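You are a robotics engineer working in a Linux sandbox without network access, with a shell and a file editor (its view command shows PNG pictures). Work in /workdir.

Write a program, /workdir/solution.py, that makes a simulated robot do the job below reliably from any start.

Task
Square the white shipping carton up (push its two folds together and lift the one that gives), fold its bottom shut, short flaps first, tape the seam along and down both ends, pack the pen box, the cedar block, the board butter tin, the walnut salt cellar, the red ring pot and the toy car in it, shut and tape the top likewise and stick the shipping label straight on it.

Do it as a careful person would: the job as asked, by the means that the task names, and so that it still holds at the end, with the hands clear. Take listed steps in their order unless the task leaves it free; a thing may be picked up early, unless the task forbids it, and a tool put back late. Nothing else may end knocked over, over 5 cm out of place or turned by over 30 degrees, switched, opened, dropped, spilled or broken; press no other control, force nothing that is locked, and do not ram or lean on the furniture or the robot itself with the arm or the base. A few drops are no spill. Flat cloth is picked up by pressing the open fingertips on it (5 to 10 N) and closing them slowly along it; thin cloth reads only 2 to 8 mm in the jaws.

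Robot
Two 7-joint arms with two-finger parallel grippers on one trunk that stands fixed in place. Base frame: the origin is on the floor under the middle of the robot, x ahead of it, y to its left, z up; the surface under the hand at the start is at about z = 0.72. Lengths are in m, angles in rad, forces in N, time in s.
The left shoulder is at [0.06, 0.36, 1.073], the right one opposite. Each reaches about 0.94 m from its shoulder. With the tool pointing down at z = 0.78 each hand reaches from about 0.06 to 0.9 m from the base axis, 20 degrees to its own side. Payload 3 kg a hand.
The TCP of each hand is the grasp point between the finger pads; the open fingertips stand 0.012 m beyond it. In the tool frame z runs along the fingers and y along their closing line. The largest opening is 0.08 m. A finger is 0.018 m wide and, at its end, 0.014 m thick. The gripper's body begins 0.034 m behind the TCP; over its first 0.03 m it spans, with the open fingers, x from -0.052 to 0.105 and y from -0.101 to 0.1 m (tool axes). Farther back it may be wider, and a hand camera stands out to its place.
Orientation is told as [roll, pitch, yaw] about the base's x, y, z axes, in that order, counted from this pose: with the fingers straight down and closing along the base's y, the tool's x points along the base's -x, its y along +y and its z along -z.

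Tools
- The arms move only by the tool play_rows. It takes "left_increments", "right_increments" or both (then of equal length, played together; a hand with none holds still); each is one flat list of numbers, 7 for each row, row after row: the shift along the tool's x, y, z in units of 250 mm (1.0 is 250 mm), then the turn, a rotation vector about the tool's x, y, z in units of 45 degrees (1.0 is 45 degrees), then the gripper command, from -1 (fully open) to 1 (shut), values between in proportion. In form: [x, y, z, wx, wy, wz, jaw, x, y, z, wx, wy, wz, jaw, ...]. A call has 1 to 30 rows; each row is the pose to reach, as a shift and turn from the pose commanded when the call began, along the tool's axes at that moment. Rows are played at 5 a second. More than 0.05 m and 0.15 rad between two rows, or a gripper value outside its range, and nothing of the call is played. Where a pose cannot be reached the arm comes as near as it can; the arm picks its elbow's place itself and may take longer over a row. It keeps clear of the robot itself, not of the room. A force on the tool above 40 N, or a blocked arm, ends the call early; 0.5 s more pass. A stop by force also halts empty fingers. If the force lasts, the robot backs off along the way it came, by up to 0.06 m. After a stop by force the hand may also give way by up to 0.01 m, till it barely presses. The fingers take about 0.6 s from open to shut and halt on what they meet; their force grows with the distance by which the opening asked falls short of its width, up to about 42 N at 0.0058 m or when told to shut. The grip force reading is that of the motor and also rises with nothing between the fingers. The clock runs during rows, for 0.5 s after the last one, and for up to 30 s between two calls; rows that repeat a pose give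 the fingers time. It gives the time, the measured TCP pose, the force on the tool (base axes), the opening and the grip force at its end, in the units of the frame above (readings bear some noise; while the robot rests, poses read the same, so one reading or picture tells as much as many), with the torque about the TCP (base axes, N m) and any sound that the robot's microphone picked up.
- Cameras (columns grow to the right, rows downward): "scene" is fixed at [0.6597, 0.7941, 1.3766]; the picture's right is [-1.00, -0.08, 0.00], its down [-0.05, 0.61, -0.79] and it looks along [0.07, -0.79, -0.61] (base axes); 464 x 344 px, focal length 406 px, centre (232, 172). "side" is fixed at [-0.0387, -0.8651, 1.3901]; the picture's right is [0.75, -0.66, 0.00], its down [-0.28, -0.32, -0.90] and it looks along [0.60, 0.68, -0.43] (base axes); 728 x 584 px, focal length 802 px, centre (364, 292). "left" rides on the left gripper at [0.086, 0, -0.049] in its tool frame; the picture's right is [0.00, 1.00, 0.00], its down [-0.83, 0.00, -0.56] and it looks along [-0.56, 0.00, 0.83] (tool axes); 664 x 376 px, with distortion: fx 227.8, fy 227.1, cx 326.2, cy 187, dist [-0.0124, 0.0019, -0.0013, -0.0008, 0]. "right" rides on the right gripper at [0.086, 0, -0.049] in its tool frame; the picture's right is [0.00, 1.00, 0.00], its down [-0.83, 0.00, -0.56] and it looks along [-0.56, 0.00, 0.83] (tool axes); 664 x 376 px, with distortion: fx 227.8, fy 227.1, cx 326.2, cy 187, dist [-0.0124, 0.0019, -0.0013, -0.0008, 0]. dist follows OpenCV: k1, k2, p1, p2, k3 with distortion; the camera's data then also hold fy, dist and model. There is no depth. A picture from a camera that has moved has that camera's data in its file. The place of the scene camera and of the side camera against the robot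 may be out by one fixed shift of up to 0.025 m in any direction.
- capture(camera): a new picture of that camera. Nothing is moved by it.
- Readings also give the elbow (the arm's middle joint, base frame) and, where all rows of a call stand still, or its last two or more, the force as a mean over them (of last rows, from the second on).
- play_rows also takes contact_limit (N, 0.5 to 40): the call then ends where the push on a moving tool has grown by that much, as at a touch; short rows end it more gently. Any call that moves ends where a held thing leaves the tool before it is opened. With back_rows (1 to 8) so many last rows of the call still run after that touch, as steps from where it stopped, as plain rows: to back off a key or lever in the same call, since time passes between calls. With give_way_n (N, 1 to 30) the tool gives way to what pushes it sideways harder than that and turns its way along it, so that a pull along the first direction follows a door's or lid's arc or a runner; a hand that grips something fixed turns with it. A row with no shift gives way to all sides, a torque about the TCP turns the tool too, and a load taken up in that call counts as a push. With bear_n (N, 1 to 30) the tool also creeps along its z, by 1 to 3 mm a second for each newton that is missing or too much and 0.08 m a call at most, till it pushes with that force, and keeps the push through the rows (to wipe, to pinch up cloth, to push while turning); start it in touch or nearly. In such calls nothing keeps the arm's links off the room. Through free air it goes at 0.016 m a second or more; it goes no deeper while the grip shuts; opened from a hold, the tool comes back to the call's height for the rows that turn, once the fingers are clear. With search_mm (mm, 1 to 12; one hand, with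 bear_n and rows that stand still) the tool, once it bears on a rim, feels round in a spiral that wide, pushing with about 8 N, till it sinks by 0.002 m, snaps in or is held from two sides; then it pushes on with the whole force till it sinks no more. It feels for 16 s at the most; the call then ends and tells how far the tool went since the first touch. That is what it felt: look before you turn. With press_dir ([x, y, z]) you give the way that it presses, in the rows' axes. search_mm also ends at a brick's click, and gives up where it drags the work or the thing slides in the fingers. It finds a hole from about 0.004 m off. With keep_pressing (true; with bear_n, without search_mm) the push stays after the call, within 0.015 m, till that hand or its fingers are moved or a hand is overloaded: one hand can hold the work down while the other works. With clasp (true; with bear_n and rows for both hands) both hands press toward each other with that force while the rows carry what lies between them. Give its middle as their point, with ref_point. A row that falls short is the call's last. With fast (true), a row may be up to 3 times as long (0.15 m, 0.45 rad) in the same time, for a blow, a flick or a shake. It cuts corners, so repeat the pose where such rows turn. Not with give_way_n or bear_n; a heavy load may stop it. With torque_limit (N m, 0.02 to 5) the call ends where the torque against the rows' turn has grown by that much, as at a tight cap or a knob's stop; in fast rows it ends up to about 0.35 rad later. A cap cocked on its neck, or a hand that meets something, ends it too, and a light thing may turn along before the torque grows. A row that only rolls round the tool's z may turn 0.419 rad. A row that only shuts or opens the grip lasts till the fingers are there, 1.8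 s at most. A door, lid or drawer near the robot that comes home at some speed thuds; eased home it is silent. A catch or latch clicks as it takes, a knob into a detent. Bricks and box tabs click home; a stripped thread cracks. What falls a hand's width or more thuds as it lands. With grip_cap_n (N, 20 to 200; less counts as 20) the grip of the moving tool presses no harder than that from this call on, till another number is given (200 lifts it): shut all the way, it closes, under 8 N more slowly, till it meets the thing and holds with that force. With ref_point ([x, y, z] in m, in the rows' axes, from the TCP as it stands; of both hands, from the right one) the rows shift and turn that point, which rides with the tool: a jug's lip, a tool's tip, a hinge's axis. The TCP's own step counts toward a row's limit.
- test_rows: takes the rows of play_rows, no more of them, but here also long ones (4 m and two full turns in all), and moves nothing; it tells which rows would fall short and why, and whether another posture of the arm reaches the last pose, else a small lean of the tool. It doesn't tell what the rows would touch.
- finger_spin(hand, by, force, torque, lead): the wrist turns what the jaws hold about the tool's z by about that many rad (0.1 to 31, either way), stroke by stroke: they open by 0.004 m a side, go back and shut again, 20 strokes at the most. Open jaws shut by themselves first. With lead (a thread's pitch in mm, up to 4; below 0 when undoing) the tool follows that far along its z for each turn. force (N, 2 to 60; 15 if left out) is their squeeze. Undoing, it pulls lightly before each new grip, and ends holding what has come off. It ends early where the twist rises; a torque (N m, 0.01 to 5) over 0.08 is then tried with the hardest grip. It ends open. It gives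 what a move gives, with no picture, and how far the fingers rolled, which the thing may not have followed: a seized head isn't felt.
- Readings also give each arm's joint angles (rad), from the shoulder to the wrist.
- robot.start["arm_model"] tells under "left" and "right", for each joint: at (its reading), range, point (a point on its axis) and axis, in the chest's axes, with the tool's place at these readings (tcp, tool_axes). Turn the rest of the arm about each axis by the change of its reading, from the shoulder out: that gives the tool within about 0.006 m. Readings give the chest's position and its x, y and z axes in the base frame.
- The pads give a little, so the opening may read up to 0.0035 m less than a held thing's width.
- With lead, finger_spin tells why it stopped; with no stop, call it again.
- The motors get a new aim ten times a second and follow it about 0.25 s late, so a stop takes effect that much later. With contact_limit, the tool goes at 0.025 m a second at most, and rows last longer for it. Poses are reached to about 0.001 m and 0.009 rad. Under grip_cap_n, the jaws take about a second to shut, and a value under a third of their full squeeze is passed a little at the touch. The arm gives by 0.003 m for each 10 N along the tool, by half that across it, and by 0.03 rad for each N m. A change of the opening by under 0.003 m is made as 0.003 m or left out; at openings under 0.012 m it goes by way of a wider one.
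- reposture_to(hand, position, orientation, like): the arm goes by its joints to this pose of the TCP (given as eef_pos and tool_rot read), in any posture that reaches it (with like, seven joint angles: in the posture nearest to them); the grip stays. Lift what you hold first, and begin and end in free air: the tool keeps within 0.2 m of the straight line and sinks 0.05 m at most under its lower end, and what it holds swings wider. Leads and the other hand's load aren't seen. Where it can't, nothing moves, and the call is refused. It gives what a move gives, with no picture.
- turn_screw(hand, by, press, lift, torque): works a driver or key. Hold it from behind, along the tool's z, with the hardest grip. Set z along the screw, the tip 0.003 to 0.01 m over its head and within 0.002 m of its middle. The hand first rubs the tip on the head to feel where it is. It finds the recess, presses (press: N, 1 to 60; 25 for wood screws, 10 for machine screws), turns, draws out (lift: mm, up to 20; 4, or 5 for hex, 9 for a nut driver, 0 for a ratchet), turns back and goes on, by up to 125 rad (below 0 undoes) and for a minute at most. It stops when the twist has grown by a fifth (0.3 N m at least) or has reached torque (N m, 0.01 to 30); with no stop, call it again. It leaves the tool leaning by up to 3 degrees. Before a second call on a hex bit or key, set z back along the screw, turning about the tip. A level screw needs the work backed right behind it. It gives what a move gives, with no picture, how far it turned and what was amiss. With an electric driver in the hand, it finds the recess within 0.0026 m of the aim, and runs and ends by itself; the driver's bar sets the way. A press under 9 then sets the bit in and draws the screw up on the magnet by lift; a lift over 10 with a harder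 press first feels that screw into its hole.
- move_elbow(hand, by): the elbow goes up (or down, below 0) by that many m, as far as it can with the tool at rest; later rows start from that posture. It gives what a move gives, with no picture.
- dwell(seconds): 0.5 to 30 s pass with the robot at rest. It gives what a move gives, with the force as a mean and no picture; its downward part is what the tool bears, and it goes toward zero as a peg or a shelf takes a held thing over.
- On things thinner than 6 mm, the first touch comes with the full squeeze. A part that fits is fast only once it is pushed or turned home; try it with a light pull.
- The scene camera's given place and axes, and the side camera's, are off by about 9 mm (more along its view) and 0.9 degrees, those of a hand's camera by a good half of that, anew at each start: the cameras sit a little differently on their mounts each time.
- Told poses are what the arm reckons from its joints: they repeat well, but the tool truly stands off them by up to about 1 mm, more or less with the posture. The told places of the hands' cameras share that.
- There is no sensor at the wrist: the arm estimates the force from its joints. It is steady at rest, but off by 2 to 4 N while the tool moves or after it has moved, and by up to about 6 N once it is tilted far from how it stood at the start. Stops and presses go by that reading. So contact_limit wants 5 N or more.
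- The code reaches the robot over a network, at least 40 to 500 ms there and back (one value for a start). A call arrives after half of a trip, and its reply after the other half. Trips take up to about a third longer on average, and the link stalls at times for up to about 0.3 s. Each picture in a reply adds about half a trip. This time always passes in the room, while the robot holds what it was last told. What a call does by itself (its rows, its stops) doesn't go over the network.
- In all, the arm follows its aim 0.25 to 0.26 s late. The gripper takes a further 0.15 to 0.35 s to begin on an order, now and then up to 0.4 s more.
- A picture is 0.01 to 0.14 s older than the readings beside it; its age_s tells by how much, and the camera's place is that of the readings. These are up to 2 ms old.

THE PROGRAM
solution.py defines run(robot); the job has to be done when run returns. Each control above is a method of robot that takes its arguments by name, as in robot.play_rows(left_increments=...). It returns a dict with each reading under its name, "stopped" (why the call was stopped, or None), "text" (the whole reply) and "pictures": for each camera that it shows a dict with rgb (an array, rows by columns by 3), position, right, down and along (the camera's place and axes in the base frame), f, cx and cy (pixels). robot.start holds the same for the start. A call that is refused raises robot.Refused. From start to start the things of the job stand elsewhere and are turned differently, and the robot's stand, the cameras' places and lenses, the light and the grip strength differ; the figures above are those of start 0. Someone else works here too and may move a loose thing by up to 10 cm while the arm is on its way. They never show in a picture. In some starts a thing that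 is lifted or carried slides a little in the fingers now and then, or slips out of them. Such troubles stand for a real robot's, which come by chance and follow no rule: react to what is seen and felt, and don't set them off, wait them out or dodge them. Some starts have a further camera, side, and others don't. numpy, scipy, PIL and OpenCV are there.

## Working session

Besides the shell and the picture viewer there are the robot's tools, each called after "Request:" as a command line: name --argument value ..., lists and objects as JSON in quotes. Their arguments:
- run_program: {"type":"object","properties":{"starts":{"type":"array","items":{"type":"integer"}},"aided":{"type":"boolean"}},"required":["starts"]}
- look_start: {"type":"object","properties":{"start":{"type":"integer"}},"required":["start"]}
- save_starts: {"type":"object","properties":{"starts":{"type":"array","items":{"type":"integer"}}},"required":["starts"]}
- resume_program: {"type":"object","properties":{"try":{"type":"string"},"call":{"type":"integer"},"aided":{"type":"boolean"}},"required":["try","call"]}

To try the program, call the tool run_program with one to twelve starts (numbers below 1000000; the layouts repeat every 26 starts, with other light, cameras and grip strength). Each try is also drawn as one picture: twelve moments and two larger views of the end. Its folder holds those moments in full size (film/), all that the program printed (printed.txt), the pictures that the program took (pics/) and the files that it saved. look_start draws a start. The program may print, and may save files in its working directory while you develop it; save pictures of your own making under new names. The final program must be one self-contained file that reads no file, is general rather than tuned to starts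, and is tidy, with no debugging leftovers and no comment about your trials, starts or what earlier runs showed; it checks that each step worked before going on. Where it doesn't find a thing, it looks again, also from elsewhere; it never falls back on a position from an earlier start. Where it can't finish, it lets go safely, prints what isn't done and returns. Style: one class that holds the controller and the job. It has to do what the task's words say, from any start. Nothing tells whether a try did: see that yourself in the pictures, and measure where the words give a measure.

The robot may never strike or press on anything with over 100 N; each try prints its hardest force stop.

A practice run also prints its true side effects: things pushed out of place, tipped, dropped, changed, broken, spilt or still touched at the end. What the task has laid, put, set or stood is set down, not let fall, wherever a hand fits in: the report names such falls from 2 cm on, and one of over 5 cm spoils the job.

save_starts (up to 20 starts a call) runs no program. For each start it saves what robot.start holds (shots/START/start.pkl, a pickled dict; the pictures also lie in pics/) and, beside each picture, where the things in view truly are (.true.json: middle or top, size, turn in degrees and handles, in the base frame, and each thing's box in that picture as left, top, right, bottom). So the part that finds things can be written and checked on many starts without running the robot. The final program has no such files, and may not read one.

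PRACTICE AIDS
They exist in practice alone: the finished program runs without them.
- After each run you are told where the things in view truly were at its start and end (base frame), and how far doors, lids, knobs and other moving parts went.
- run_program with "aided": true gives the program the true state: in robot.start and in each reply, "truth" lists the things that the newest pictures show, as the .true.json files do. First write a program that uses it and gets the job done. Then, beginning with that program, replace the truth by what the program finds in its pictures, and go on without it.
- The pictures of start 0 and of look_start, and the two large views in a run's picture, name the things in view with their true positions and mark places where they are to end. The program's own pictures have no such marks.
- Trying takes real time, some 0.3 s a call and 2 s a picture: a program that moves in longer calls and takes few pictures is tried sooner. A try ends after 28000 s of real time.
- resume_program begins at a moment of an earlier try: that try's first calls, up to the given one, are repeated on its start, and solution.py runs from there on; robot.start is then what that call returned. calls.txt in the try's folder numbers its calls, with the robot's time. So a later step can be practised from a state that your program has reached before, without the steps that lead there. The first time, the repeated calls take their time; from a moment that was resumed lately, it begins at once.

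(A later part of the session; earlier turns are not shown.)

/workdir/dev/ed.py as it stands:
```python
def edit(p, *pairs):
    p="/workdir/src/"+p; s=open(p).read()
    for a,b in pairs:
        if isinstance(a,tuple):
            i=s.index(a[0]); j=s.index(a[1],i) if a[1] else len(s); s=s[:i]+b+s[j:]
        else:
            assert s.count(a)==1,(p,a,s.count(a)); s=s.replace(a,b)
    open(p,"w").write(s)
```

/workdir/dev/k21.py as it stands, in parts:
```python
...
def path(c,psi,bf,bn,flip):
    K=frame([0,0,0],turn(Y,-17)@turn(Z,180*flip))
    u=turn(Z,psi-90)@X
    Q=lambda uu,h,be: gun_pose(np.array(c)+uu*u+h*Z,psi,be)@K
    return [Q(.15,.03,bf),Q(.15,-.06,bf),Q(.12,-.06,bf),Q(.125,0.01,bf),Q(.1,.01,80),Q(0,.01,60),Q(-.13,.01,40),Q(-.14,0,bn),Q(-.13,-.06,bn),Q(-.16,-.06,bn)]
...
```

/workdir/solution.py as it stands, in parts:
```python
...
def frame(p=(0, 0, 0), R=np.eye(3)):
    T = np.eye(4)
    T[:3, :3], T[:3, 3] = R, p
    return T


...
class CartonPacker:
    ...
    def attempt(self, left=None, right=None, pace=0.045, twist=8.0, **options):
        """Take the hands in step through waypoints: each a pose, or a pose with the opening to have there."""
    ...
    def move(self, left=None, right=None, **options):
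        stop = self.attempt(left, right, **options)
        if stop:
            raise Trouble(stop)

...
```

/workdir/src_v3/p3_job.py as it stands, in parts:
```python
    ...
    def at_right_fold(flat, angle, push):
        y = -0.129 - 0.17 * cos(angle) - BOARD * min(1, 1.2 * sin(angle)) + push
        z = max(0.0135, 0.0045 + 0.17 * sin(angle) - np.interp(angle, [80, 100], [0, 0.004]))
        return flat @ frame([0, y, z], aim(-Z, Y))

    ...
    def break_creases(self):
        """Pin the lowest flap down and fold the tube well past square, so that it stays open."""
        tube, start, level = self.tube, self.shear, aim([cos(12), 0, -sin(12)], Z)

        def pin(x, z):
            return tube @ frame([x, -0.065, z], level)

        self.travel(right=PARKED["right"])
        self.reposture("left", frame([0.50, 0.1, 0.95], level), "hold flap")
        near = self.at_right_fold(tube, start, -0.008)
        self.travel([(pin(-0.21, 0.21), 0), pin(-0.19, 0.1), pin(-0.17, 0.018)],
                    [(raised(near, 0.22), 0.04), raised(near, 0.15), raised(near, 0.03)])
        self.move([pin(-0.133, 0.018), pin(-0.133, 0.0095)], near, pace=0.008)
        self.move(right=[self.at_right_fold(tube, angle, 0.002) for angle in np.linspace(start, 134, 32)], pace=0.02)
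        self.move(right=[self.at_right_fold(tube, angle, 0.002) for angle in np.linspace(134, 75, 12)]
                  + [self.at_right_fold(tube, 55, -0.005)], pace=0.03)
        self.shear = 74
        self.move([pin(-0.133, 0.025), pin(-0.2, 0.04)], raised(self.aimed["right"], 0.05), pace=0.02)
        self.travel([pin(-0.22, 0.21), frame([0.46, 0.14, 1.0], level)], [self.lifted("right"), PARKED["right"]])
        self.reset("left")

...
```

```bash
cd /workdir; cat src/p6_job.py src/p2_vision.py
```

```text
    # ------------------------------------------------------------------ packing

    def find_goods(self, name):
        """Look for this good and the other unpacked ones: on the order board, then beside the box and in it."""
        x, y = self.box[:2, 3]
        lookouts = [(frame([0.72, 0.22, 0.98], DOWN), (0.77, 0.22)),
                    (frame([0.62, 0.3, 1.05], DOWN), (0.74, 0.28)),
                    (frame([0.68, 0.14, 1.02], turn(Z, -50) @ DOWN), (0.72, 0.12)),
                    (frame([x + 0.03, y, 1.02], turn(Z, heading(self.box)) @ DOWN), (x, y)),
                    (frame([x - 0.03, y - 0.05, 1.0], turn(Z, heading(self.box) - 80) @ DOWN), (x, y))]
        return self.sight("left", [name] + [other for other in GOODS if other not in self.packed | {name}],
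                          [(lookout, raised(on_table(*middle, -90), BOARD_TOP)) for lookout, middle in lookouts])

    @staticmethod
    def over_good(name, T, offset=None):
        """The left hand's grasp across a good at T; far from the shoulder it leans outward to reach."""
        good = GOODS[name]
        R = turn(Z, 55 * good.row + wrap(heading(T) - 90 + 35 * good.row, 180)) @ DOWN
        upright = frame(T[:3, 3] + (good.offset if offset is None else offset) * R[:, 0] + good.grasp * Z, R)
        lean = np.interp(from_shoulder(upright), [0.778, 0.81, 0.84], [0, 7, 15])
        return frame(upright[:3, 3], turn(np.cross(outward(upright), Z), lean) @ R)

    @staticmethod
    def room(points, name, T):
        """How far the nearest of these points lies beside a good at T."""
        good, local = GOODS[name], np.abs(apply(np.linalg.inv(T), points)[:, :2])
        if good.length == good.width:
            return np.linalg.norm(local, axis=1).min() - good.width / 2
        return np.max(local - [good.length / 2, good.width / 2], 1).min()

    def fingers(self, name, T):
        """The corners of the open fingers on either side of a good at T."""
        half = GOODS[name].width / 2 + 0.008
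        corners = itertools.product((-0.009, 0.009), (half, half + 0.018, -half, -half - 0.018), [-0.01])
        return apply(self.over_good(name, T), list(corners))

    def roomiest(self, name, places):
        """The fingers' room at a good, and its pose; a round one gets the heading that leaves them most."""
        others = [(other, T) for other, T in places.items() if other != name]
        liked = (0, -40, 40)[self.tries % 3] * GOODS[name].row
        turns = sorted(range(-90, 90, 15), key=lambda angle: abs(angle - liked))
        poses = [places[name] @ frame(R=turn(Z, angle)) for angle in turns] if GOODS[name].length == GOODS[name].width else [places[name]]
        return max(((min([0.005] + [self.room(self.fingers(name, T), *other) for other in others]), T) for T in poses),
                   key=lambda choice: choice[0])

    def make_way(self, name, places):
        """Bring a good within reach and set aside what is in the way of that or of the fingers. Returns its pose."""
        for _ in GOODS:
            good = self.roomiest(name, places)[1]
            far, out = from_shoulder(self.over_good(name, good)) > REACH, outward(good)
            path = [good[:3, 3] + (DRAWN_TO - from_shoulder(good) + along) * out + across * GOODS[name].length * np.cross(Z, out)
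                    for along in np.linspace(-0.07, 0.07, 9) for across in np.linspace(-0.5, 0.5, 9)]
            needed = path if far else self.fingers(name, good)
            in_the_way = [other for other in places if other != name and self.room(needed, other, places[other]) < 0]
            if in_the_way:
                self.set_aside(max(in_the_way, key=lambda other: self.roomiest(other, places)[0]), places)
            elif far:
                self.draw_nearer(name, good)
            else:
                return good
            places = self.find_goods(name)
        raise Trouble(f"the {name} cannot be got at")

    def set_aside(self, name, places):
        spare = max((on_table(*place, -90) for place in SPARE_PLACES),
                    key=lambda T: min(0.09, *(math.dist(T[:2, 3], other[:2, 3]) for other in places.values())))
        self.pick(name, self.roomiest(name, places)[1])
        if not self.put_down("left", self.over_good(name, spare), 0.075):
            raise Trouble(f"the {name} has left the jaws")

    def draw_nearer(self, name, good):
        """Press the farther fingertip on a good that lies beyond reach and drag it toward the robot."""
        def touch(T, height, opening=0.08):
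            across = np.cross(outward(T), Z)
            R = turn(across, np.interp(from_shoulder(T), [0.83, 0.875], [5, 13])) @ aim(-Z, across)
            pose = frame(T[:3, 3] + (GOODS[name].height + height) * Z - FINGERTIP * R[:, 2] + opening / 2 * R[:, 1], R)
            return shifted(pose, outward(T) * min(0.003, 0.833 - from_shoulder(pose))), opening

        good = self.home_in("left", name, good, lambda T: shifted(touch(T, 0.08)[0], -0.04 * outward(T)))
        self.move(left=touch(good, 0.04))
        self.move(left=touch(good, 0.008), contact_limit=10)
        self.move(left=touch(good, -0.005), pace=0.003)
        nearer = shifted(good, (DRAWN_TO - from_shoulder(good)) * outward(good))
        self.move(left=touch(nearer, -0.005, 0.05), pace=0.004)
        self.move(left=raised(self.aimed["left"], 0.1))

    def pick(self, name, good):
        """Take a good and lift it over its neighbours."""
        good = self.home_in("left", name, good, lambda T: raised(self.over_good(name, T, 0), 0.06))
        grasp = self.over_good(name, good)
        self.move(left=raised(grasp, 0.035))
        self.grip("left", GOODS[name].width + 0.016)
        self.move(left=grasp, contact_limit=10)
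        gap = self.grip("left", 0, grip_cap_n=20)
        if gap < 0.012 or abs(gap - GOODS[name].waist) > 0.004 * (1 + self.tries) ** 2:
            raise Trouble(f"the jaws missed the {name}")
        self.unload = partial(self.put_down, "left", grasp)
        self.move(left=raised(grasp, 0.02), pace=0.007)
        self.move(left=raised(grasp, 0.06), pace=0.02)

    def in_box(self, row, height, along=0.0, lean=0.0):
        """The left hand inside the box, with its camera turned away from that row's wall."""
        return self.box @ frame([along, row * 0.026 + self.midway(), FLOOR + height], turn(Y, -lean) @ aim(-Z, -row * Y))

    def set_down(self, name):
        """Lower the held good into the middle of the box, where the hand fits, till it stands."""
        good, at, gap = GOODS[name], partial(self.in_box, GOODS[name].row), self.gap("left")
        along, lean = good.down
        standing = good.grasp * cos(lean) + good.width / 2 * abs(sin(lean))
        self.travel(left=[self.lifted("left", at(0.225)[2, 3]), at(0.225), at(0.205)], pace=0.03)
        if not self.attempt(left=[at(0.075), at(standing + 0.014, along, lean)], contact_limit=12):
            self.attempt(left=at(standing - 0.001, along, lean), contact_limit=8)
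        if self.grip("left", 0) < gap / 2:
            raise Trouble(f"the {name} has left the jaws")
        if self.aimed["left"][2, 3] - at(standing)[2, 3] > (0.045 if self.tries else 0.018):
            raise Trouble(f"something is in the way of the {name}")
        self.grip("left", max(good.width, gap) + 0.008)
        self.unload = None
        self.packed.add(name)
        self.move(left=[(raised(self.aimed["left"], 0.003), max(good.width, gap) + 0.016),
                        at(good.height + 0.022, 0.014 * np.sign(good.goal))], pace=0.008, twist=4)

    def push_aside(self, name):
        """Get the shut fingers behind a good and open them, so that a finger's back pushes it to its end of the box."""
        good, at = GOODS[name], partial(self.in_box, GOODS[name].row)
        end, face, low = np.sign(good.goal), abs(good.goal) - good.width / 2 - 0.018, max(0.024, good.height - 0.003)
        self.move(left=(at(good.height + 0.023, *good.behind), 0), pace=0.012, twist=6)
        self.grip("left", 0)
        self.move(left=at(good.height + 0.007, *good.behind), contact_limit=8)
        self.move(left=[at(low, -0.008 * end, -4), at(low, min(face, 0.014) * end, 1.5 * end - 3.5)], pace=0.004, twist=3)
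        self.move(left=[(self.aimed["left"], opening) for opening in np.linspace(0, 2 * max(face - 0.014, 0), 8)])
        self.move(left=(at(low + 0.004, 0, -2), 0.01), pace=0.01)

    def fetch(self, name, places, cramped):
        """Take a good from where it lies; if that is close beside the box, the box makes way meanwhile."""
        if cramped:
            self.park("left")
            self.drag_box(shifted(self.box, -0.11 * self.box[:3, 1]))
            self.park("right")
            places = self.find_goods(name)
        self.pick(name, self.make_way(name, places))
        if cramped:
            self.move(left=[self.lifted("left", 0.95), shifted(self.lifted("left", 0.95), 0.2 * Y)], pace=0.03)
            self.drag_box(on_table(*WORKPLACE))
            self.park("right")

    def pack(self, name):
        if not self.stands_at(WORKPLACE):
            return self.place_box(WORKPLACE)
        at = partial(self.in_box, GOODS[name].row)
        self.travel(right=PARKED["right"])
        places = self.find_goods(name)
        along, across = np.abs(apply(np.linalg.inv(self.box), places[name][:3, 3])[:2])
        if along < HALF_LENGTH and across < HALF_WIDTH:  # it has slipped into the box
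            self.packed.add(name)
            self.travel(left=[self.lifted("left"), (at(0.225), 0)])
            self.move(left=at(0.075), contact_limit=12)
        else:
            self.fetch(name, places, cramped=along < HALF_LENGTH + 0.1 and across < HALF_WIDTH + 0.115)
            self.set_down(name)
        if GOODS[name].behind:
            self.push_aside(name)
        self.move(left=[raised(self.aimed["left"], 0.03), at(0.08), at(0.25)], pace=0.025)

    # ------------------------------------------------------------------ cameras

    def make_view(self, hand, picture):
        """An undistorted picture with its camera's pose, as told and as corrected."""
        K = np.array([[picture["f"], 0, picture["cx"]], [0, picture.get("fy", picture["f"]), picture["cy"]], [0, 0, 1]])
        rgb = np.ascontiguousarray(picture["rgb"], np.uint8)
        maps = cv2.initUndistortRectifyMap(K, np.array(picture.get("dist", [0] * 5), float), None, K,
                                           rgb.shape[1::-1], cv2.CV_32FC1)
        axes = np.column_stack([picture["right"], picture["down"], picture["along"]])
        told = frame(picture["position"], Rotation.from_matrix(axes).as_matrix())
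        rgb = cv2.remap(rgb, *maps, cv2.INTER_CUBIC, borderMode=cv2.BORDER_REPLICATE)
        r, g, b = np.log(rgb.astype(np.float32) + 12).transpose(2, 0, 1)
        return SimpleNamespace(rgb=rgb, tones=np.dstack([(r + g + b) / 3, r - g, g - b]), slopes={}, K=K, hand=hand,
                               told=told, pose=told @ self.correction[hand], clear=self.clear_part(K, rgb.shape[:2]))

    @staticmethod
    def clear_part(K, shape):
        """1 where neither the open fingers nor the border spoil a hand camera's picture."""
        clear = np.pad(np.ones((shape[0] - 8, shape[1] - 8), np.float32), 4)
        for side in (1, -1):
            corners = [[x, side * y, z] for z, wide, thick in ((0.016, 0.014, 0.059), (-0.03, 0.02, 0.072))
                       for x in (-wide, wide) for y in (0.035, thick)]
            local = apply(np.linalg.inv(HAND_CAMERA), corners)
            cv2.fillConvexPoly(clear, cv2.convexHull(((local / local[:, 2:]) @ K.T)[:, :2].astype(np.int32)), 0)
        return clear

    def capture(self, hand):
        return self.make_view(hand, self.call("capture", camera=hand)["pictures"][hand])

    def look(self, *hands):
        """Let the hands come to rest and take a picture with each."""
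        self.play({hand: [(self.aimed[hand], self.opening[hand])] for hand in hands})
        return [self.capture(hand) for hand in hands]

    @staticmethod
    def viewpoint(target, azimuth, slant, distance):
        """The tool pose whose camera looks at the target from that azimuth and slant from the vertical."""
        out = turn(Z, azimuth) @ X
        along, right = -(out * sin(slant) + Z * cos(slant)), np.cross(out, Z)
        camera = frame(np.asarray(target) - distance * along, np.column_stack([right, np.cross(along, right), along]))
        return camera @ np.linalg.inv(HAND_CAMERA)
```

```bash
cd /workdir; for s in 26 27 28 29 30 31 32 33 34 35; do echo "--$s"; grep "break_creases" runs/067_start$s/log.txt | sed -n 3,7p | cut -c1-200; done
```

```text
--26
[37 68s] break_creases:785 | l [0.548,-0.125,0.734] e[1.3,-0.7,4.1] F[-4,-1,10] g0.0000 | r [0.681,-0.362,0.759] e[-0.1,0.0,0.2] F[0,0,2] g0.0398 
[39 76s] break_creases:786 | r [0.68,-0.073,0.849] e[1.4,-3.0,5.8] F[-1,-9,13] g0.0400 
[40 80s] break_creases:787 | r [0.681,-0.293,0.864] e[-0.0,-0.2,-0.3] F[0,0,1] g0.0398 
[41 82s] break_creases:790 | l [0.479,-0.125,0.76] e[-0.6,-0.2,0.2] F[0,-2,1] g0.0000 | r [0.681,-0.293,0.913] e[-0.0,0.2,-0.5] F[-1,0,1] g0.0398 
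[42 86s] break_creases:791 | l [0.46,0.14,1.0] e[-0.4,0.2,-0.4] F[-2,0,1] g0.0000 | r [0.52,-0.4,1.059] e[-0.3,-0.2,-0.6] F[0,0,0] g0.0398 
--27
[37 76s] break_creases:785 | l [0.548,-0.126,0.734] e[0.9,-0.8,4.9] F[-1,2,9] g0.0000 | r [0.68,-0.366,0.753] e[-0.3,-0.7,0.2] F[0,-1,0] g0.0397 
[39 84s] break_creases:786 | r [0.68,-0.079,0.849] e[0.0,0.0,0.0] F[0,-2,1] g0.0397 
--28
[37 64s] break_creases:785 | l [0.559,-0.124,0.735] e[1.3,-1.0,5.4] F[2,-5,12] g0.0000 | r [0.688,-0.363,0.757] e[-0.4,0.4,-0.4] F[0,0,1] g0.0400 
[39 72s] break_creases:786 | r [0.692,-0.074,0.849] e[1.0,-3.2,6.0] F[-2,-9,11] g0.0402 
[40 76s] break_creases:787 | r [0.688,-0.293,0.864] e[-0.6,0.6,-0.1] F[-1,1,0] g0.0400 
[41 78s] break_creases:790 | l [0.491,-0.122,0.76] e[0.5,0.5,0.1] F[3,-6,0] g0.0000 | r [0.689,-0.294,0.913] e[0.3,-0.2,-0.6] F[0,0,0] g0.0400 
[42 82s] break_creases:791 | l [0.46,0.14,1.0] e[-0.5,0.3,-0.4] F[2,-7,1] g0.0000 | r [0.52,-0.399,1.059] e[-0.2,0.6,-0.7] F[1,-1,0] g0.0400 
--29
[37 65s] break_creases:785 | l [0.547,-0.125,0.735] e[1.3,-0.9,5.2] F[-2,-2,13] g0.0000 | r [0.679,-0.362,0.759] e[-0.2,0.1,0.1] F[0,-2,0] g0.0401 
[39 73s] break_creases:786 | r [0.68,-0.074,0.85] e[1.6,-3.2,6.8] F[-4,-10,14] g0.0405 
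[40 77s] break_creases:787 | r [0.679,-0.293,0.864] e[0.2,0.7,-0.1] F[-1,0,0] g0.0401 
[41 79s] break_creases:790 | l [0.479,-0.124,0.761] e[0.2,-0.0,0.7] F[0,-2,0] g0.0000 | r [0.679,-0.293,0.914] e[0.2,0.1,-0.2] F[-2,0,0] g0.0401 
[42 83s] break_creases:791 | l [0.46,0.14,1.0] e[-0.2,0.1,-0.2] F[-1,-2,0] g0.0000 | r [0.519,-0.4,1.06] e[-0.7,-0.4,-0.5] F[0,0,-1] g0.0401 
--30
[37 67s] break_creases:785 | l [0.552,-0.125,0.734] e[1.0,-1.4,4.8] F[-2,5,13] g0.0000 | r [0.684,-0.364,0.757] e[-0.3,-0.0,-0.3] F[2,1,-1] g0.0397 
[39 75s] break_creases:786 | r [0.686,-0.074,0.849] e[1.6,-3.5,6.5] F[-3,-10,14] g0.0400 
[40 79s] break_creases:787 | r [0.684,-0.294,0.864] e[0.4,-0.1,0.3] F[-1,1,0] g0.0397 
[41 81s] break_creases:790 | l [0.484,-0.124,0.76] e[-0.0,0.1,-0.4] F[-1,4,3] g0.0000 | r [0.684,-0.294,0.914] e[-0.2,0.2,0.2] F[1,1,0] g0.0397 
[42 85s] break_creases:791 | l [0.46,0.14,1.0] e[0.1,0.3,0.3] F[-2,4,1] g0.0000 | r [0.519,-0.4,1.06] e[-0.7,0.1,0.1] F[2,0,0] g0.0397 
--31
[37 62s] break_creases:785 | l [0.549,-0.124,0.735] e[2.0,-0.9,5.2] F[4,-2,10] g0.0000 | r [0.681,-0.361,0.759] e[-0.2,0.8,0.5] F[0,-1,1] g0.0394 
[39 69s] break_creases:786 | r [0.681,-0.072,0.85] e[1.4,-3.1,6.8] F[-4,-11,15] g0.0401 
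[40 73s] break_creases:787 | r [0.681,-0.292,0.864] e[-0.1,0.4,-0.2] F[0,0,0] g0.0394 
[41 75s] break_creases:790 | l [0.48,-0.124,0.76] e[0.8,0.2,-0.2] F[6,-3,-2] g0.0000 | r [0.681,-0.292,0.914] e[0.1,0.2,-0.1] F[1,1,-2] g0.0394 
[42 79s] break_creases:791 | l [0.46,0.141,1.0] e[-0.5,0.7,0.0] F[5,-3,-2] g0.0000 | r [0.52,-0.4,1.06] e[-0.1,0.0,-0.4] F[1,0,0] g0.0394 
--32
[37 68s] break_creases:785 | l [0.554,-0.124,0.734] e[1.1,-1.1,4.9] F[-2,1,13] g0.0000 | r [0.684,-0.363,0.76] e[-0.4,-0.1,-0.1] F[2,-1,0] g0.0400 
[39 76s] break_creases:786 | r [0.688,-0.074,0.849] e[0.9,-3.0,5.9] F[-3,-10,12] g0.0404 
[40 80s] break_creases:787 | r [0.684,-0.294,0.864] e[-0.7,0.1,-0.2] F[-1,2,-1] g0.0400 
[41 83s] break_creases:790 | l [0.486,-0.122,0.76] e[-0.5,0.2,-0.3] F[-2,0,2] g0.0000 | r [0.685,-0.294,0.914] e[-0.4,-0.2,-0.2] F[1,-1,-1] g0.0400 
[42 87s] break_creases:791 | l [0.46,0.14,1.0] e[-0.1,-0.2,0.2] F[-1,0,1] g0.0000 | r [0.519,-0.4,1.059] e[-0.7,0.0,-0.9] F[-1,0,-1] g0.0400 
--33
[37 60s] break_creases:785 | l [0.552,-0.124,0.734] e[1.0,-1.4,4.5] F[3,0,4] g0.0000 | r [0.682,-0.363,0.756] e[-0.1,0.1,-0.4] F[-1,0,1] g0.0395 
[39 68s] break_creases:786 | r [0.686,-0.074,0.849] e[1.8,-3.1,6.2] F[-2,-10,12] g0.0399 
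[40 71s] break_creases:787 | r [0.683,-0.293,0.864] e[0.0,0.1,-0.1] F[0,0,0] g0.0395 
[41 73s] break_creases:790 | l [0.484,-0.122,0.76] e[-0.1,0.1,0.4] F[3,1,-7] g0.0000 | r [0.683,-0.294,0.914] e[-0.2,-0.2,-0.2] F[1,1,-1] g0.0395 
[42 77s] break_creases:791 | l [0.459,0.14,1.0] e[-0.6,0.0,-0.1] F[3,0,-6] g0.0000 | r [0.52,-0.4,1.06] e[-0.1,-0.2,-0.3] F[1,1,1] g0.0395 
--34
[37 62s] break_creases:785 | l [0.554,-0.124,0.734] e[1.5,-1.2,4.7] F[0,-2,9] g0.0000 | r [0.684,-0.363,0.758] e[-0.1,0.0,-0.2] F[-1,0,1] g0.0403 
[39 70s] break_creases:786 | r [0.687,-0.074,0.849] e[1.1,-3.1,6.2] F[-2,-8,11] g0.0403 
[40 74s] break_creases:787 | r [0.685,-0.293,0.864] e[0.2,0.3,0.3] F[-1,2,0] g0.0403 
[41 76s] break_creases:790 | l [0.485,-0.122,0.76] e[0.1,0.5,-0.2] F[-1,-2,-1] g0.0000 | r [0.685,-0.293,0.914] e[0.1,-0.0,-0.1] F[-1,0,0] g0.0403 
[42 80s] break_creases:791 | l [0.46,0.14,1.0] e[-0.4,0.0,-0.4] F[-1,-1,0] g0.0000 | r [0.519,-0.4,1.059] e[-0.7,0.2,-1.0] F[-1,1,1] g0.0403 
--35
[37 59s] break_creases:785 | l [0.552,-0.125,0.734] e[0.7,-1.0,4.7] F[-4,2,11] g0.0000 | r [0.684,-0.364,0.756] e[0.7,0.0,-0.1] F[0,0,0] g0.0406 
[39 67s] break_creases:786 | r [0.684,-0.078,0.849] e[0.0,0.0,0.0] F[0,-1,2] g0.0406 
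```

```bash
cd /workdir; cat > /tmp/e.py <<'E'
import sys; sys.path.insert(0,'dev')
from ed import edit
edit("p3_job.py",
("""        self.move(right=[self.at_right_fold(tube, angle, 0.002) for angle in np.linspace(start, 134, 32)], pace=0.02)
        self.move(right=[self.at_right_fold(tube, angle, 0.002) for angle in np.linspace(134, 75, 12)]
                  + [self.at_right_fold(tube, 55, -0.005)], pace=0.03)
""",
"""        self.move(right=arc(start, 125, 29), pace=0.02)
        self.attempt(right=arc(126, 134, 9), contact_limit=16)
        self.move(right=arc(128, 75, 11) + [self.at_right_fold(tube, 55, -0.005)], pace=0.03)
"""),
("""            return tube @ frame([x, -0.065, z], level)

""","""            return tube @ frame([x, -0.065, z], level)

        def arc(first, last, count):
            return [self.at_right_fold(tube, angle, 0.002) for angle in np.linspace(first, last, count)]

"""))
E
python3 /tmp/e.py; python3 build.py; python3 -c "import ast;ast.parse(open('solution.py').read())"; timeout 500 python3 dev/fake.py 2>&1 | tail -5
```

```text
== put the tape gun back after the top
== set the box right for the label
== stick the label on
== wipe the label down
The job is done.
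```

Request:
run_program --starts '[35]' --aided true

```text
start 35: the program ran to its end; ended at 1229 s after 676 calls; force stops 0; side effects: none; picture: runs/068_start35/film.png
truly, at the start (base frame, m): white shipping carton middle [0.74, -0.035, 0.722], turned -90.0 degrees; pen box middle [0.887, 0.225, 0.747], turned -89.0 degrees; white shipping carton inside top [0.695, -0.035, 0.808], turned -90.0 degrees; cedar block middle [0.72, 0.181, 0.746], turned -93.0 degrees; board butter tin middle [0.805, 0.273, 0.748], turned -90.0 degrees; walnut salt cellar middle [0.805, 0.179, 0.753], turned -90.0 degrees; red ring pot middle [0.72, 0.275, 0.752], turned -90.0 degrees; toy car middle [0.645, 0.225, 0.752], turned -86.0 degrees; shipping label middle [0.924, -0.32, 0.795], turned -90.0 degrees; white shipping carton back bottom flap middle [0.646, -0.205, 0.732], turned to 0.0 degrees (shut 90.0, open 0.0); white shipping carton right bottom flap middle [0.65, -0.24, 0.725], turned to -0.0 degrees (shut 90.0, open 0.0); white shipping carton back wall middle [0.74, -0.205, 0.732], turned to 178.0 degrees (shut 90.0, open 0.0); white shipping carton front bottom flap middle [0.646, -0.035, 0.722], turned to 0.0 degrees (shut 90.0, open 0.0); order board middle [0.765, 0.225, 0.727], turned -90.0 degrees; white shipping carton left bottom flap middle [0.65, 0.0, 0.729], turned to 0.0 degrees (shut 90.0, open 0.0); white shipping carton back top flap middle [0.834, -0.205, 0.732], turned to 0.0 degrees (shut 90.0, open 0.0)
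truly, at the end (base frame, m): white shipping carton middle [0.676, -0.087, 0.772], turned -176.0 degrees; pen box middle [0.597, -0.014, 0.739], turned -64.0 degrees; white shipping carton inside top [0.67, 0.0, 0.728], turned -176.0 degrees; cedar block middle [0.766, 0.042, 0.738], turned -86.0 degrees; board butter tin middle [0.718, 0.031, 0.74], turned -41.0 degrees; walnut salt cellar middle [0.758, -0.025, 0.746], turned -132.0 degrees; red ring pot middle [0.684, -0.031, 0.741], turned -87.0 degrees; toy car middle [0.644, 0.018, 0.743], turned -80.0 degrees; shipping label middle [0.662, 0.041, 0.825], turned -85.0 degrees; white shipping carton back top flap middle [0.666, 0.043, 0.823], turned to 90.2 degrees (shut 90.0, open 0.0); white shipping carton back wall middle [0.663, 0.086, 0.772], turned to 90.2 degrees (shut 90.0, open 0.0); white shipping carton right top flap middle [0.591, -0.006, 0.819], turned to 89.9 degrees (shut 90.0, open 0.0); white shipping carton right wall middle [0.548, -0.009, 0.772], turned to 89.8 degrees (shut 90.0, open 0.0); order board middle [0.765, 0.225, 0.727], turned -90.0 degrees; red tape gun middle [0.782, -0.448, 0.749], turned 0.0 degrees; white shipping carton front top flap middle [0.673, -0.044, 0.823], turned to 90.2 degrees (shut 90.0, open 0.0)
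truly, parts that move: white shipping carton back bottom flap turns from 90 (shut) to 0 (open) degrees: 0 at the start, -0.2 to 90.3 on the way, 90 at the end; white shipping carton right bottom flap turns from 90 (shut) to 0 (open) degrees: -0 at the start, -0 to 123.8 on the way, 89.7 at the end; white shipping carton back wall turns from 90 (shut) to 0 (open) degrees: 178 at the start, 45 to 178 on the way, 90.2 at the end; white shipping carton front bottom flap turns from 90 (shut) to 0 (open) degrees: 0 at the start, -0.6 to 90.3 on the way, 90 at the end; white shipping carton left bottom flap turns from 90 (shut) to 0 (open) degrees: 0 at the start, -0.2 to 122.8 on the way, 89.7 at the end; white shipping carton back top flap turns from 90 (shut) to 0 (open) degrees: 0 at the start, 0 to 90.3 on the way, 90.2 at the end; white shipping carton left wall turns from 90 (shut) to 0 (open) degrees: 2 at the start, 2 to 91.4 on the way, 89.8 at the end; white shipping carton left top flap turns from 90 (shut) to 0 (open) degrees: 0 at the start, -1.7 to 122.9 on the way, 89.9 at the end
While trying to pack the pen box: stopped in row 2 (left hand): the held thing left the tool; the commanded pose is now the measured one
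-- 11 pack the pen box: 2 tries, call 323
While trying to pack the toy car: stopped in row 2 (left hand): the held thing left the tool; the commanded pose is now the measured one
-- 16 pack the toy car: 2 tries, call 500
The job is done.
== end call=676 t=1229 real=1379
```

View /workdir/runs/068_start35/film.png

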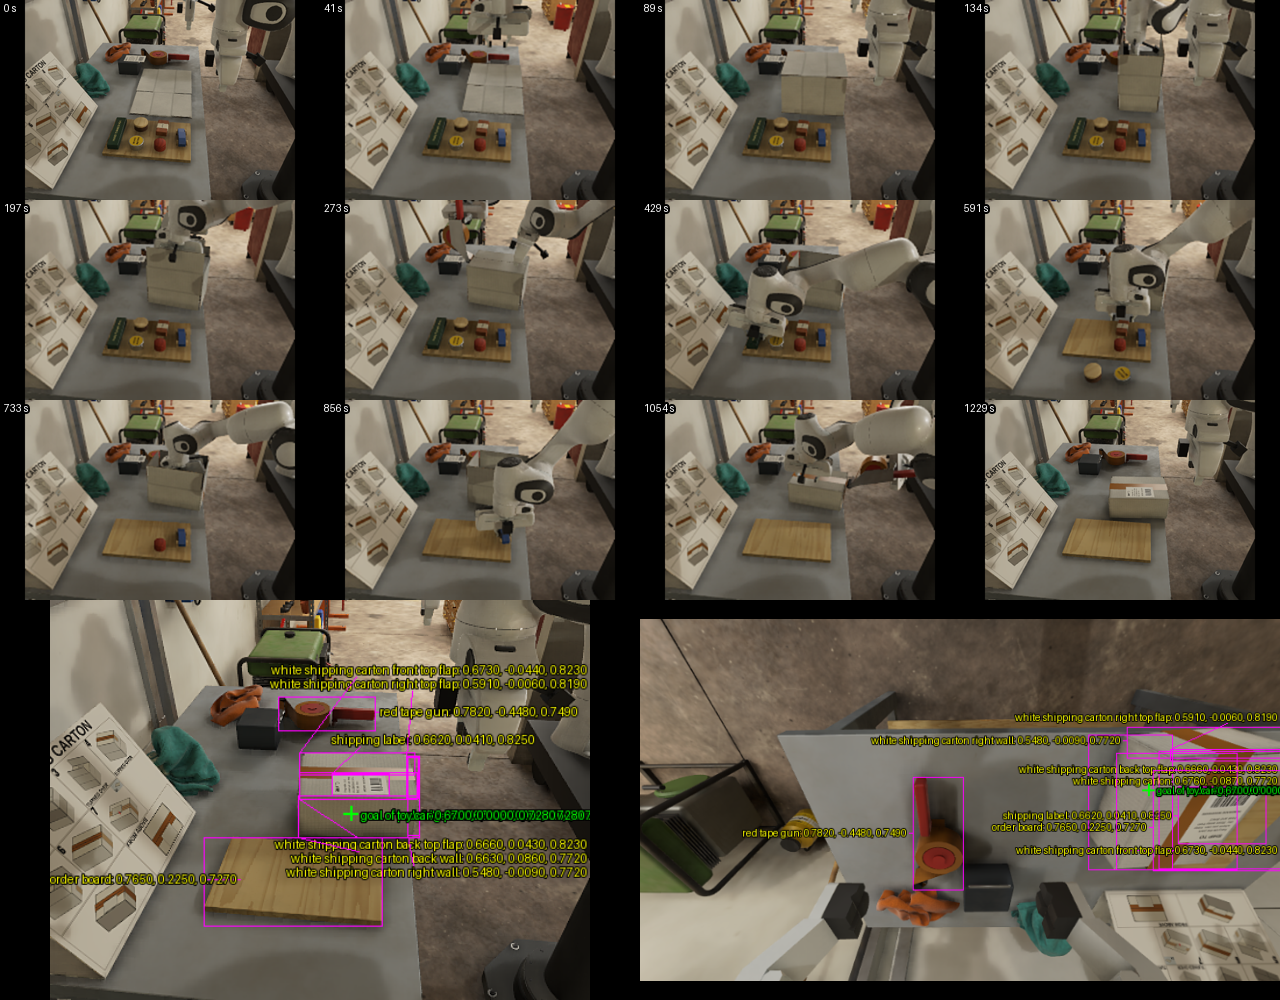

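```bash
cd /workdir; grep -n "break_creases" runs/068_start35/log.txt | cut -c1-170; grep -n -B3 -A22 "STOP" runs/068_start35/log.txt | grep -v "fit\|spot" | cut -c1-180 | head -70
```

```text
26:[34 49s] break_creases:783 | r [0.52,-0.4,1.06] e[-0.2,0.5,-0.3] F[0,-1,1] g0.0801 
27:[36 57s] break_creases:786 | l [0.519,-0.124,0.738] e[-0.6,-0.1,-0.4] F[-3,1,0] g0.0000 | r [0.691,-0.363,0.789] e[0.9,0.3,0.1] F[1,0,0] g0.0406 
28:[37 59s] break_creases:788 | l [0.558,-0.125,0.734] e[1.6,-0.8,4.8] F[-3,2,10] g0.0000 | r [0.69,-0.364,0.759] e[0.3,-0.1,-0.1] F[0,0,0] g0.0406 
29:[38 66s] break_creases:789 | r [0.69,-0.092,0.86] e[-0.4,0.2,0.1] F[1,-1,0] g0.0406 
30:[39 68s] break_creases:790 | r [0.691,-0.075,0.849] e[0.0,0.0,0.0] F[0,-1,2] g0.0406 
32:[40 72s] break_creases:791 | r [0.688,-0.294,0.862] e[-1.9,-0.3,-2.1] F[0,0,0] g0.0406 
33:[41 74s] break_creases:793 | l [0.491,-0.124,0.76] e[0.8,0.1,-0.1] F[-2,1,1] g0.0000 | r [0.688,-0.295,0.912] e[-2.3,-1.2,-1.3] F[0,0,0] g0.0406 
34:[42 78s] break_creases:794 | l [0.46,0.14,1.0] e[-0.4,0.3,-0.2] F[-3,1,1] g0.0000 | r [0.519,-0.4,1.059] e[-0.7,0.1,-0.8] F[1,0,0] g0.0406 
28-[37 59s] break_creases:788 | l [0.558,-0.125,0.734] e[1.6,-0.8,4.8] F[-3,2,10] g0.0000 | r [0.69,-0.364,0.759] e[0.3,-0.1,-0.1] F[0,0,0] g0.0406 
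29-[38 66s] break_creases:789 | r [0.69,-0.092,0.86] e[-0.4,0.2,0.1] F[1,-1,0] g0.0406 
30-[39 68s] break_creases:790 | r [0.691,-0.075,0.849] e[0.0,0.0,0.0] F[0,-1,2] g0.0406 
31:   STOP 39 stopped in row 9 (right hand): the force on the tool changed by as much as was asked; the commanded pose now lies on the row's line, as far along as t 
32-[40 72s] break_creases:791 | r [0.688,-0.294,0.862] e[-1.9,-0.3,-2.1] F[0,0,0] g0.0406 
33-[41 74s] break_creases:793 | l [0.491,-0.124,0.76] e[0.8,0.1,-0.1] F[-2,1,1] g0.0000 | r [0.688,-0.295,0.912] e[-2.3,-1.2,-1.3] F[0,0,0] g0.0406 
34-[42 78s] break_creases:794 | l [0.46,0.14,1.0] e[-0.4,0.3,-0.2] F[-3,1,1] g0.0000 | r [0.519,-0.4,1.059] e[-0.7,0.1,-0.8] F[1,0,0] g0.0406 
35-[43 78s] reset:312 | l [0.46,0.14,1.05] e[0.0,0.3,-0.3] F[-2,1,0] g0.0000 
36-[45 83s] rise:303 | l [0.52,0.28,1.06] e[0.0,0.1,0.3] F[-1,1,0] g0.0000 | r [0.519,-0.4,1.059] e[-0.7,0.1,-0.8] F[0,0,0] g0.0406 
37-[46 85s] find_carton:585 | l [0.591,0.075,1.082] e[0.2,-0.7,0.0] F[-1,1,1] g0.0798 | r [0.59,-0.241,1.082] e[-0.7,0.6,-0.3] F[0,-1,0] g0.0801 
38-[47 86s] look:372 | l [0.591,0.076,1.082] e[0.4,0.1,-0.3] F[-1,0,1] g0.0798 | r [0.59,-0.241,1.081] e[-0.7,0.1,-0.8] F[-1,-1,1] g0.0801 
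40-== 2 stand it on end call=49 t=86 real=92
41-[50 89s] park:307 | l [0.52,0.28,1.06] e[-0.1,0.0,0.4] F[0,1,1] g0.0798 | r [0.519,-0.4,1.059] e[-1.0,0.2,-0.9] F[1,0,0] g0.0801 
42-[53 96s] stand_up:818 | l [0.689,0.08,0.851] e[0.2,0.1,0.7] F[1,-1,1] g0.0497 | r [0.693,-0.246,0.85] e[-0.7,0.4,0.1] F[-1,1,-1] g0.0497 
43-[54 98s] close_clasp:805 | l [0.691,0.057,0.851] e[1.6,8.7,0.8] F[-2,15,6] g0.0497 | r [0.696,-0.223,0.851] e[2.5,-8.1,1.4] F[0,-11,0] g0.0500 
44-[55 103s] stand_up:824 | l [0.715,0.06,0.899] e[2.4,6.3,-0.8] F[1,9,-1] g0.0497 | r [0.714,-0.215,0.899] e[0.6,-6.1,-0.8] F[-1,-6,-3] g0.0497 
45-[56 105s] stand_up:827 | l [0.715,0.059,0.856] e[-5.7,1.9,0.4] F[-10,3,4] g0.0497 | r [0.714,-0.216,0.856] e[6.7,0.6,0.2] F[8,-1,-1] g0.0497 
46-[57 106s] stand_up:828 | l [0.713,0.085,0.856] e[0.3,-0.4,0.3] F[1,3,0] g0.0497 | r [0.713,-0.241,0.856] e[-0.6,-0.2,0.0] F[-3,0,-2] g0.0497 
47-[58 108s] stand_up:829 | l [0.713,0.136,1.056] e[-0.2,-0.2,-0.2] F[0,3,0] g0.0497 | r [0.713,-0.291,1.055] e[-0.5,0.2,-1.0] F[-2,0,-1] g0.0497 
48-[59 109s] reset:312 | l [0.713,0.136,1.056] e[0.3,-0.2,0.0] F[0,2,1] g0.0497 
49-[61 112s] reset:312 | r [0.713,-0.292,1.056] e[-0.4,-0.1,0.0] F[-1,-1,-1] g0.0497 
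50-[63 115s] rise:303 | l [0.52,0.28,1.06] e[0.1,0.1,0.0] F[0,-2,1] g0.0497 | r [0.52,-0.4,1.06] e[-0.4,-0.2,-0.1] F[0,0,0] g0.0497 
51-[64 117s] find_carton:585 | l [0.571,0.081,1.124] e[-0.0,-0.2,-0.1] F[-2,-1,1] g0.0798 | r [0.571,-0.236,1.124] e[-0.4,-0.1,-0.0] F[0,0,0] g0.0794 
52-[65 118s] look:372 | l [0.571,0.081,1.124] e[-0.3,-0.1,-0.3] F[-2,-1,1] g0.0798 | r [0.571,-0.237,1.125] e[-0.1,-0.2,0.1] F[0,0,0] g0.0794 
--
221-[226 430s] pick:1207 | l [0.887,0.251,0.759] e[-0.1,0.1,-0.1] F[-2,0,1] g0.0409 
222-[227 431s] pick:1211 | l [0.887,0.251,0.78] e[-0.1,-0.4,0.8] F[-2,0,0] g0.0409 
223-[228 432s] pick:1212 | l [0.888,0.251,0.819] e[0.0,0.0,0.0] F[-2,0,2] g0.0304 
224:   STOP 228 stopped in row 2 (left hand): the held thing left the tool; the commanded pose is now the measured one 
225-While trying to pack the pen box: stopped in row 2 (left hand): the held thing left the tool; the commanded pose is now the measured one
226-[229 433s] put_down:323 | l [0.887,0.251,0.819] e[-0.1,-0.2,0.1] F[-1,0,2] g0.0066 
227-[230 434s] put_down:323 | l [0.887,0.251,0.819] e[-0.1,-0.2,0.1] F[-1,0,2] g0.0000 
228-[231 435s] put_down:330 | l [0.887,0.251,0.819] e[-0.1,-0.2,0.1] F[-2,0,2] g0.0000 
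229-[232 437s] let_go:337 | l [0.88,0.252,0.848] e[-0.1,0.2,-0.5] F[-2,1,1] g0.0101 | r [0.52,-0.4,1.091] e[0.2,0.0,0.5] F[0,0,-2] g0.0801 
230-[233 438s] reset:312 | l [0.88,0.252,1.05] e[-0.4,0.2,0.0] F[-2,1,2] g0.0101 
231-[235 443s] reset:312 | r [0.52,-0.4,1.091] e[0.1,-0.1,0.4] F[1,0,1] g0.0801 
232-[237 444s] rise:303 | l [0.52,0.28,1.06] e[0.3,0.4,0.1] F[-1,0,1] g0.0101 | r [0.52,-0.399,1.06] e[-0.1,0.6,0.3] F[0,-1,0] g0.0801 
233-[238 446s] find_carton:585 | l [0.572,0.08,1.041] e[-0.3,-0.2,-0.1] F[-1,1,1] g0.0801 | r [0.573,-0.236,1.041] e[-0.0,1.1,0.1] F[0,-1,0] g0.0801 
234-[239 447s] look:372 | l [0.572,0.08,1.041] e[-0.2,0.1,-0.1] F[-1,1,1] g0.0801 | r [0.573,-0.236,1.042] e[-0.2,0.8,0.4] F[0,-1,0] g0.0801 
236-   true [ 0.6715 -0.078 ] -11 [0.9, 0.0, 1.1, 0.0] 
237-[242 451s] pack:1264 | r [0.52,-0.4,1.06] e[0.0,-0.1,-0.1] F[1,0,0] g0.0801 
238-[243 453s] sight:717 | l [0.72,0.22,0.98] e[-0.5,-0.1,0.5] F[-2,1,0] g0.0801 
239-[244 454s] look:372 | l [0.72,0.22,0.98] e[-0.1,0.1,-0.5] F[-1,1,0] g0.0801 
246-[246 457s] home_in:728 | l [0.806,0.273,0.82] e[0.0,0.0,-0.1] F[-1,2,0] g0.0801 
--
259-[259 470s] put_down:323 | l [0.774,0.276,0.82] e[-0.4,0.1,-0.5] F[-2,1,-1] g0.0518 
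260-[260 473s] put_down:326 | l [0.7,0.386,0.765] e[-0.1,-0.2,0.2] F[-1,1,1] g0.0518 
261-[261 475s] put_down:327 | l [0.7,0.386,0.745] e[0.0,0.0,0.0] F[-1,1,1] g0.0518 
262:   STOP 261 stopped in row 6 (left hand): the force on the tool changed by as much as was asked; the commanded pose now lies on the row's line, as far along as th 
263-[262 476s] put_down:328 | l [0.7,0.386,0.745] e[0.0,0.0,0.0] F[-1,1,1] g0.0759 
264-[263 478s] put_down:330 | l [0.7,0.386,0.795] e[-0.3,-0.6,-0.2] F[-2,1,0] g0.0759 
265-[264 482s] sight:717 | l [0.72,0.22,0.98] e[-0.4,-0.5,-0.4] F[-2,0,1] g0.0788 
266-[265 482s] look:372 | l [0.72,0.22,0.98] e[-0.3,-0.5,-0.4] F[-2,0,0] g0.0788 
273-[267 485s] home_in:728 | l [0.808,0.178,0.826] e[1.0,-0.0,0.6] F[-1,1,1] g0.0788 
274-[268 486s] look:372 | l [0.808,0.179,0.825] e[0.9,0.3,-0.4] F[-1,1,0] g0.0788 
276-[270 487s] pick:1204 | l [0.803,0.182,0.8] e[0.9,0.3,0.5] F[-1,0,1] g0.0788 
277-[271 488s] pick:1205 | l [0.803,0.182,0.8] e[0.3,0.2,-0.1] F[-1,0,0] g0.0711 
278-[272 490s] pick:1206 | l [0.803,0.182,0.766] e[0.3,0.4,0.6] F[-1,0,1] g0.0711 
279-[273 492s] pick:1207 | l [0.803,0.182,0.765] e[0.4,0.5,0.2] F[-1,0,1] g0.0532 
280-[274 493s] pick:1207 | l [0.803,0.182,0.765] e[0.4,0.5,0.2] F[-1,0,1] g0.0532 
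281-[275 495s] pick:1211 | l [0.803,0.182,0.785] e[0.4,0.5,-0.3] F[0,0,1] g0.0532 
282-[276 496s] pick:1212 | l [0.803,0.182,0.825] e[0.3,0.5,0.3] F[-1,1,0] g0.0532 
283-[277 497s] put_down:323 | l [0.803,0.182,0.825] e[0.3,0.4,0.1] F[-1,1,0] g0.0532 
284-[278 500s] put_down:326 | l [0.795,0.395,0.77] e[-0.2,0.6,0.3] F[-1,0,0] g0.0532 
--
433-[404 719s] set_down:1223 | l [0.668,-0.108,0.932] e[1.7,-0.2,-0.3] F[0,0,1] g0.0532 
434-[405 726s] set_down:1224 | l [0.688,-0.112,0.771] e[2.1,0.1,-1.7] F[-1,2,1] g0.0532 
435-[406 728s] set_down:1225 | l [0.688,-0.112,0.757] e[0.0,0.0,0.0] F[-1,0,2] g0.0532 
436:   STOP 406 stopped in row 1 (left hand): the force on the tool changed by as much as was asked; the commanded pose now lies on the row's line, as far along as th 
437-[407 729s] set_down:1226 | l [0.688,-0.112,0.757] e[0.0,0.0,0.0] F[-1,0,2] g0.0532 
```

```bash
cd /workdir; sed -i 's/self.attempt(right=arc(126, 134, 9), contact_limit=16)/self.attempt(right=arc(126, 135, 10), contact_limit=10)/' src/p3_job.py; python3 build.py; rm -rf src_v4; cp -r src src_v4; df -h /workdir | tail -1; du -sh runs
```

```text
/dev/vda        252G  5.5G   76G   7% /
3.6G	runs
```

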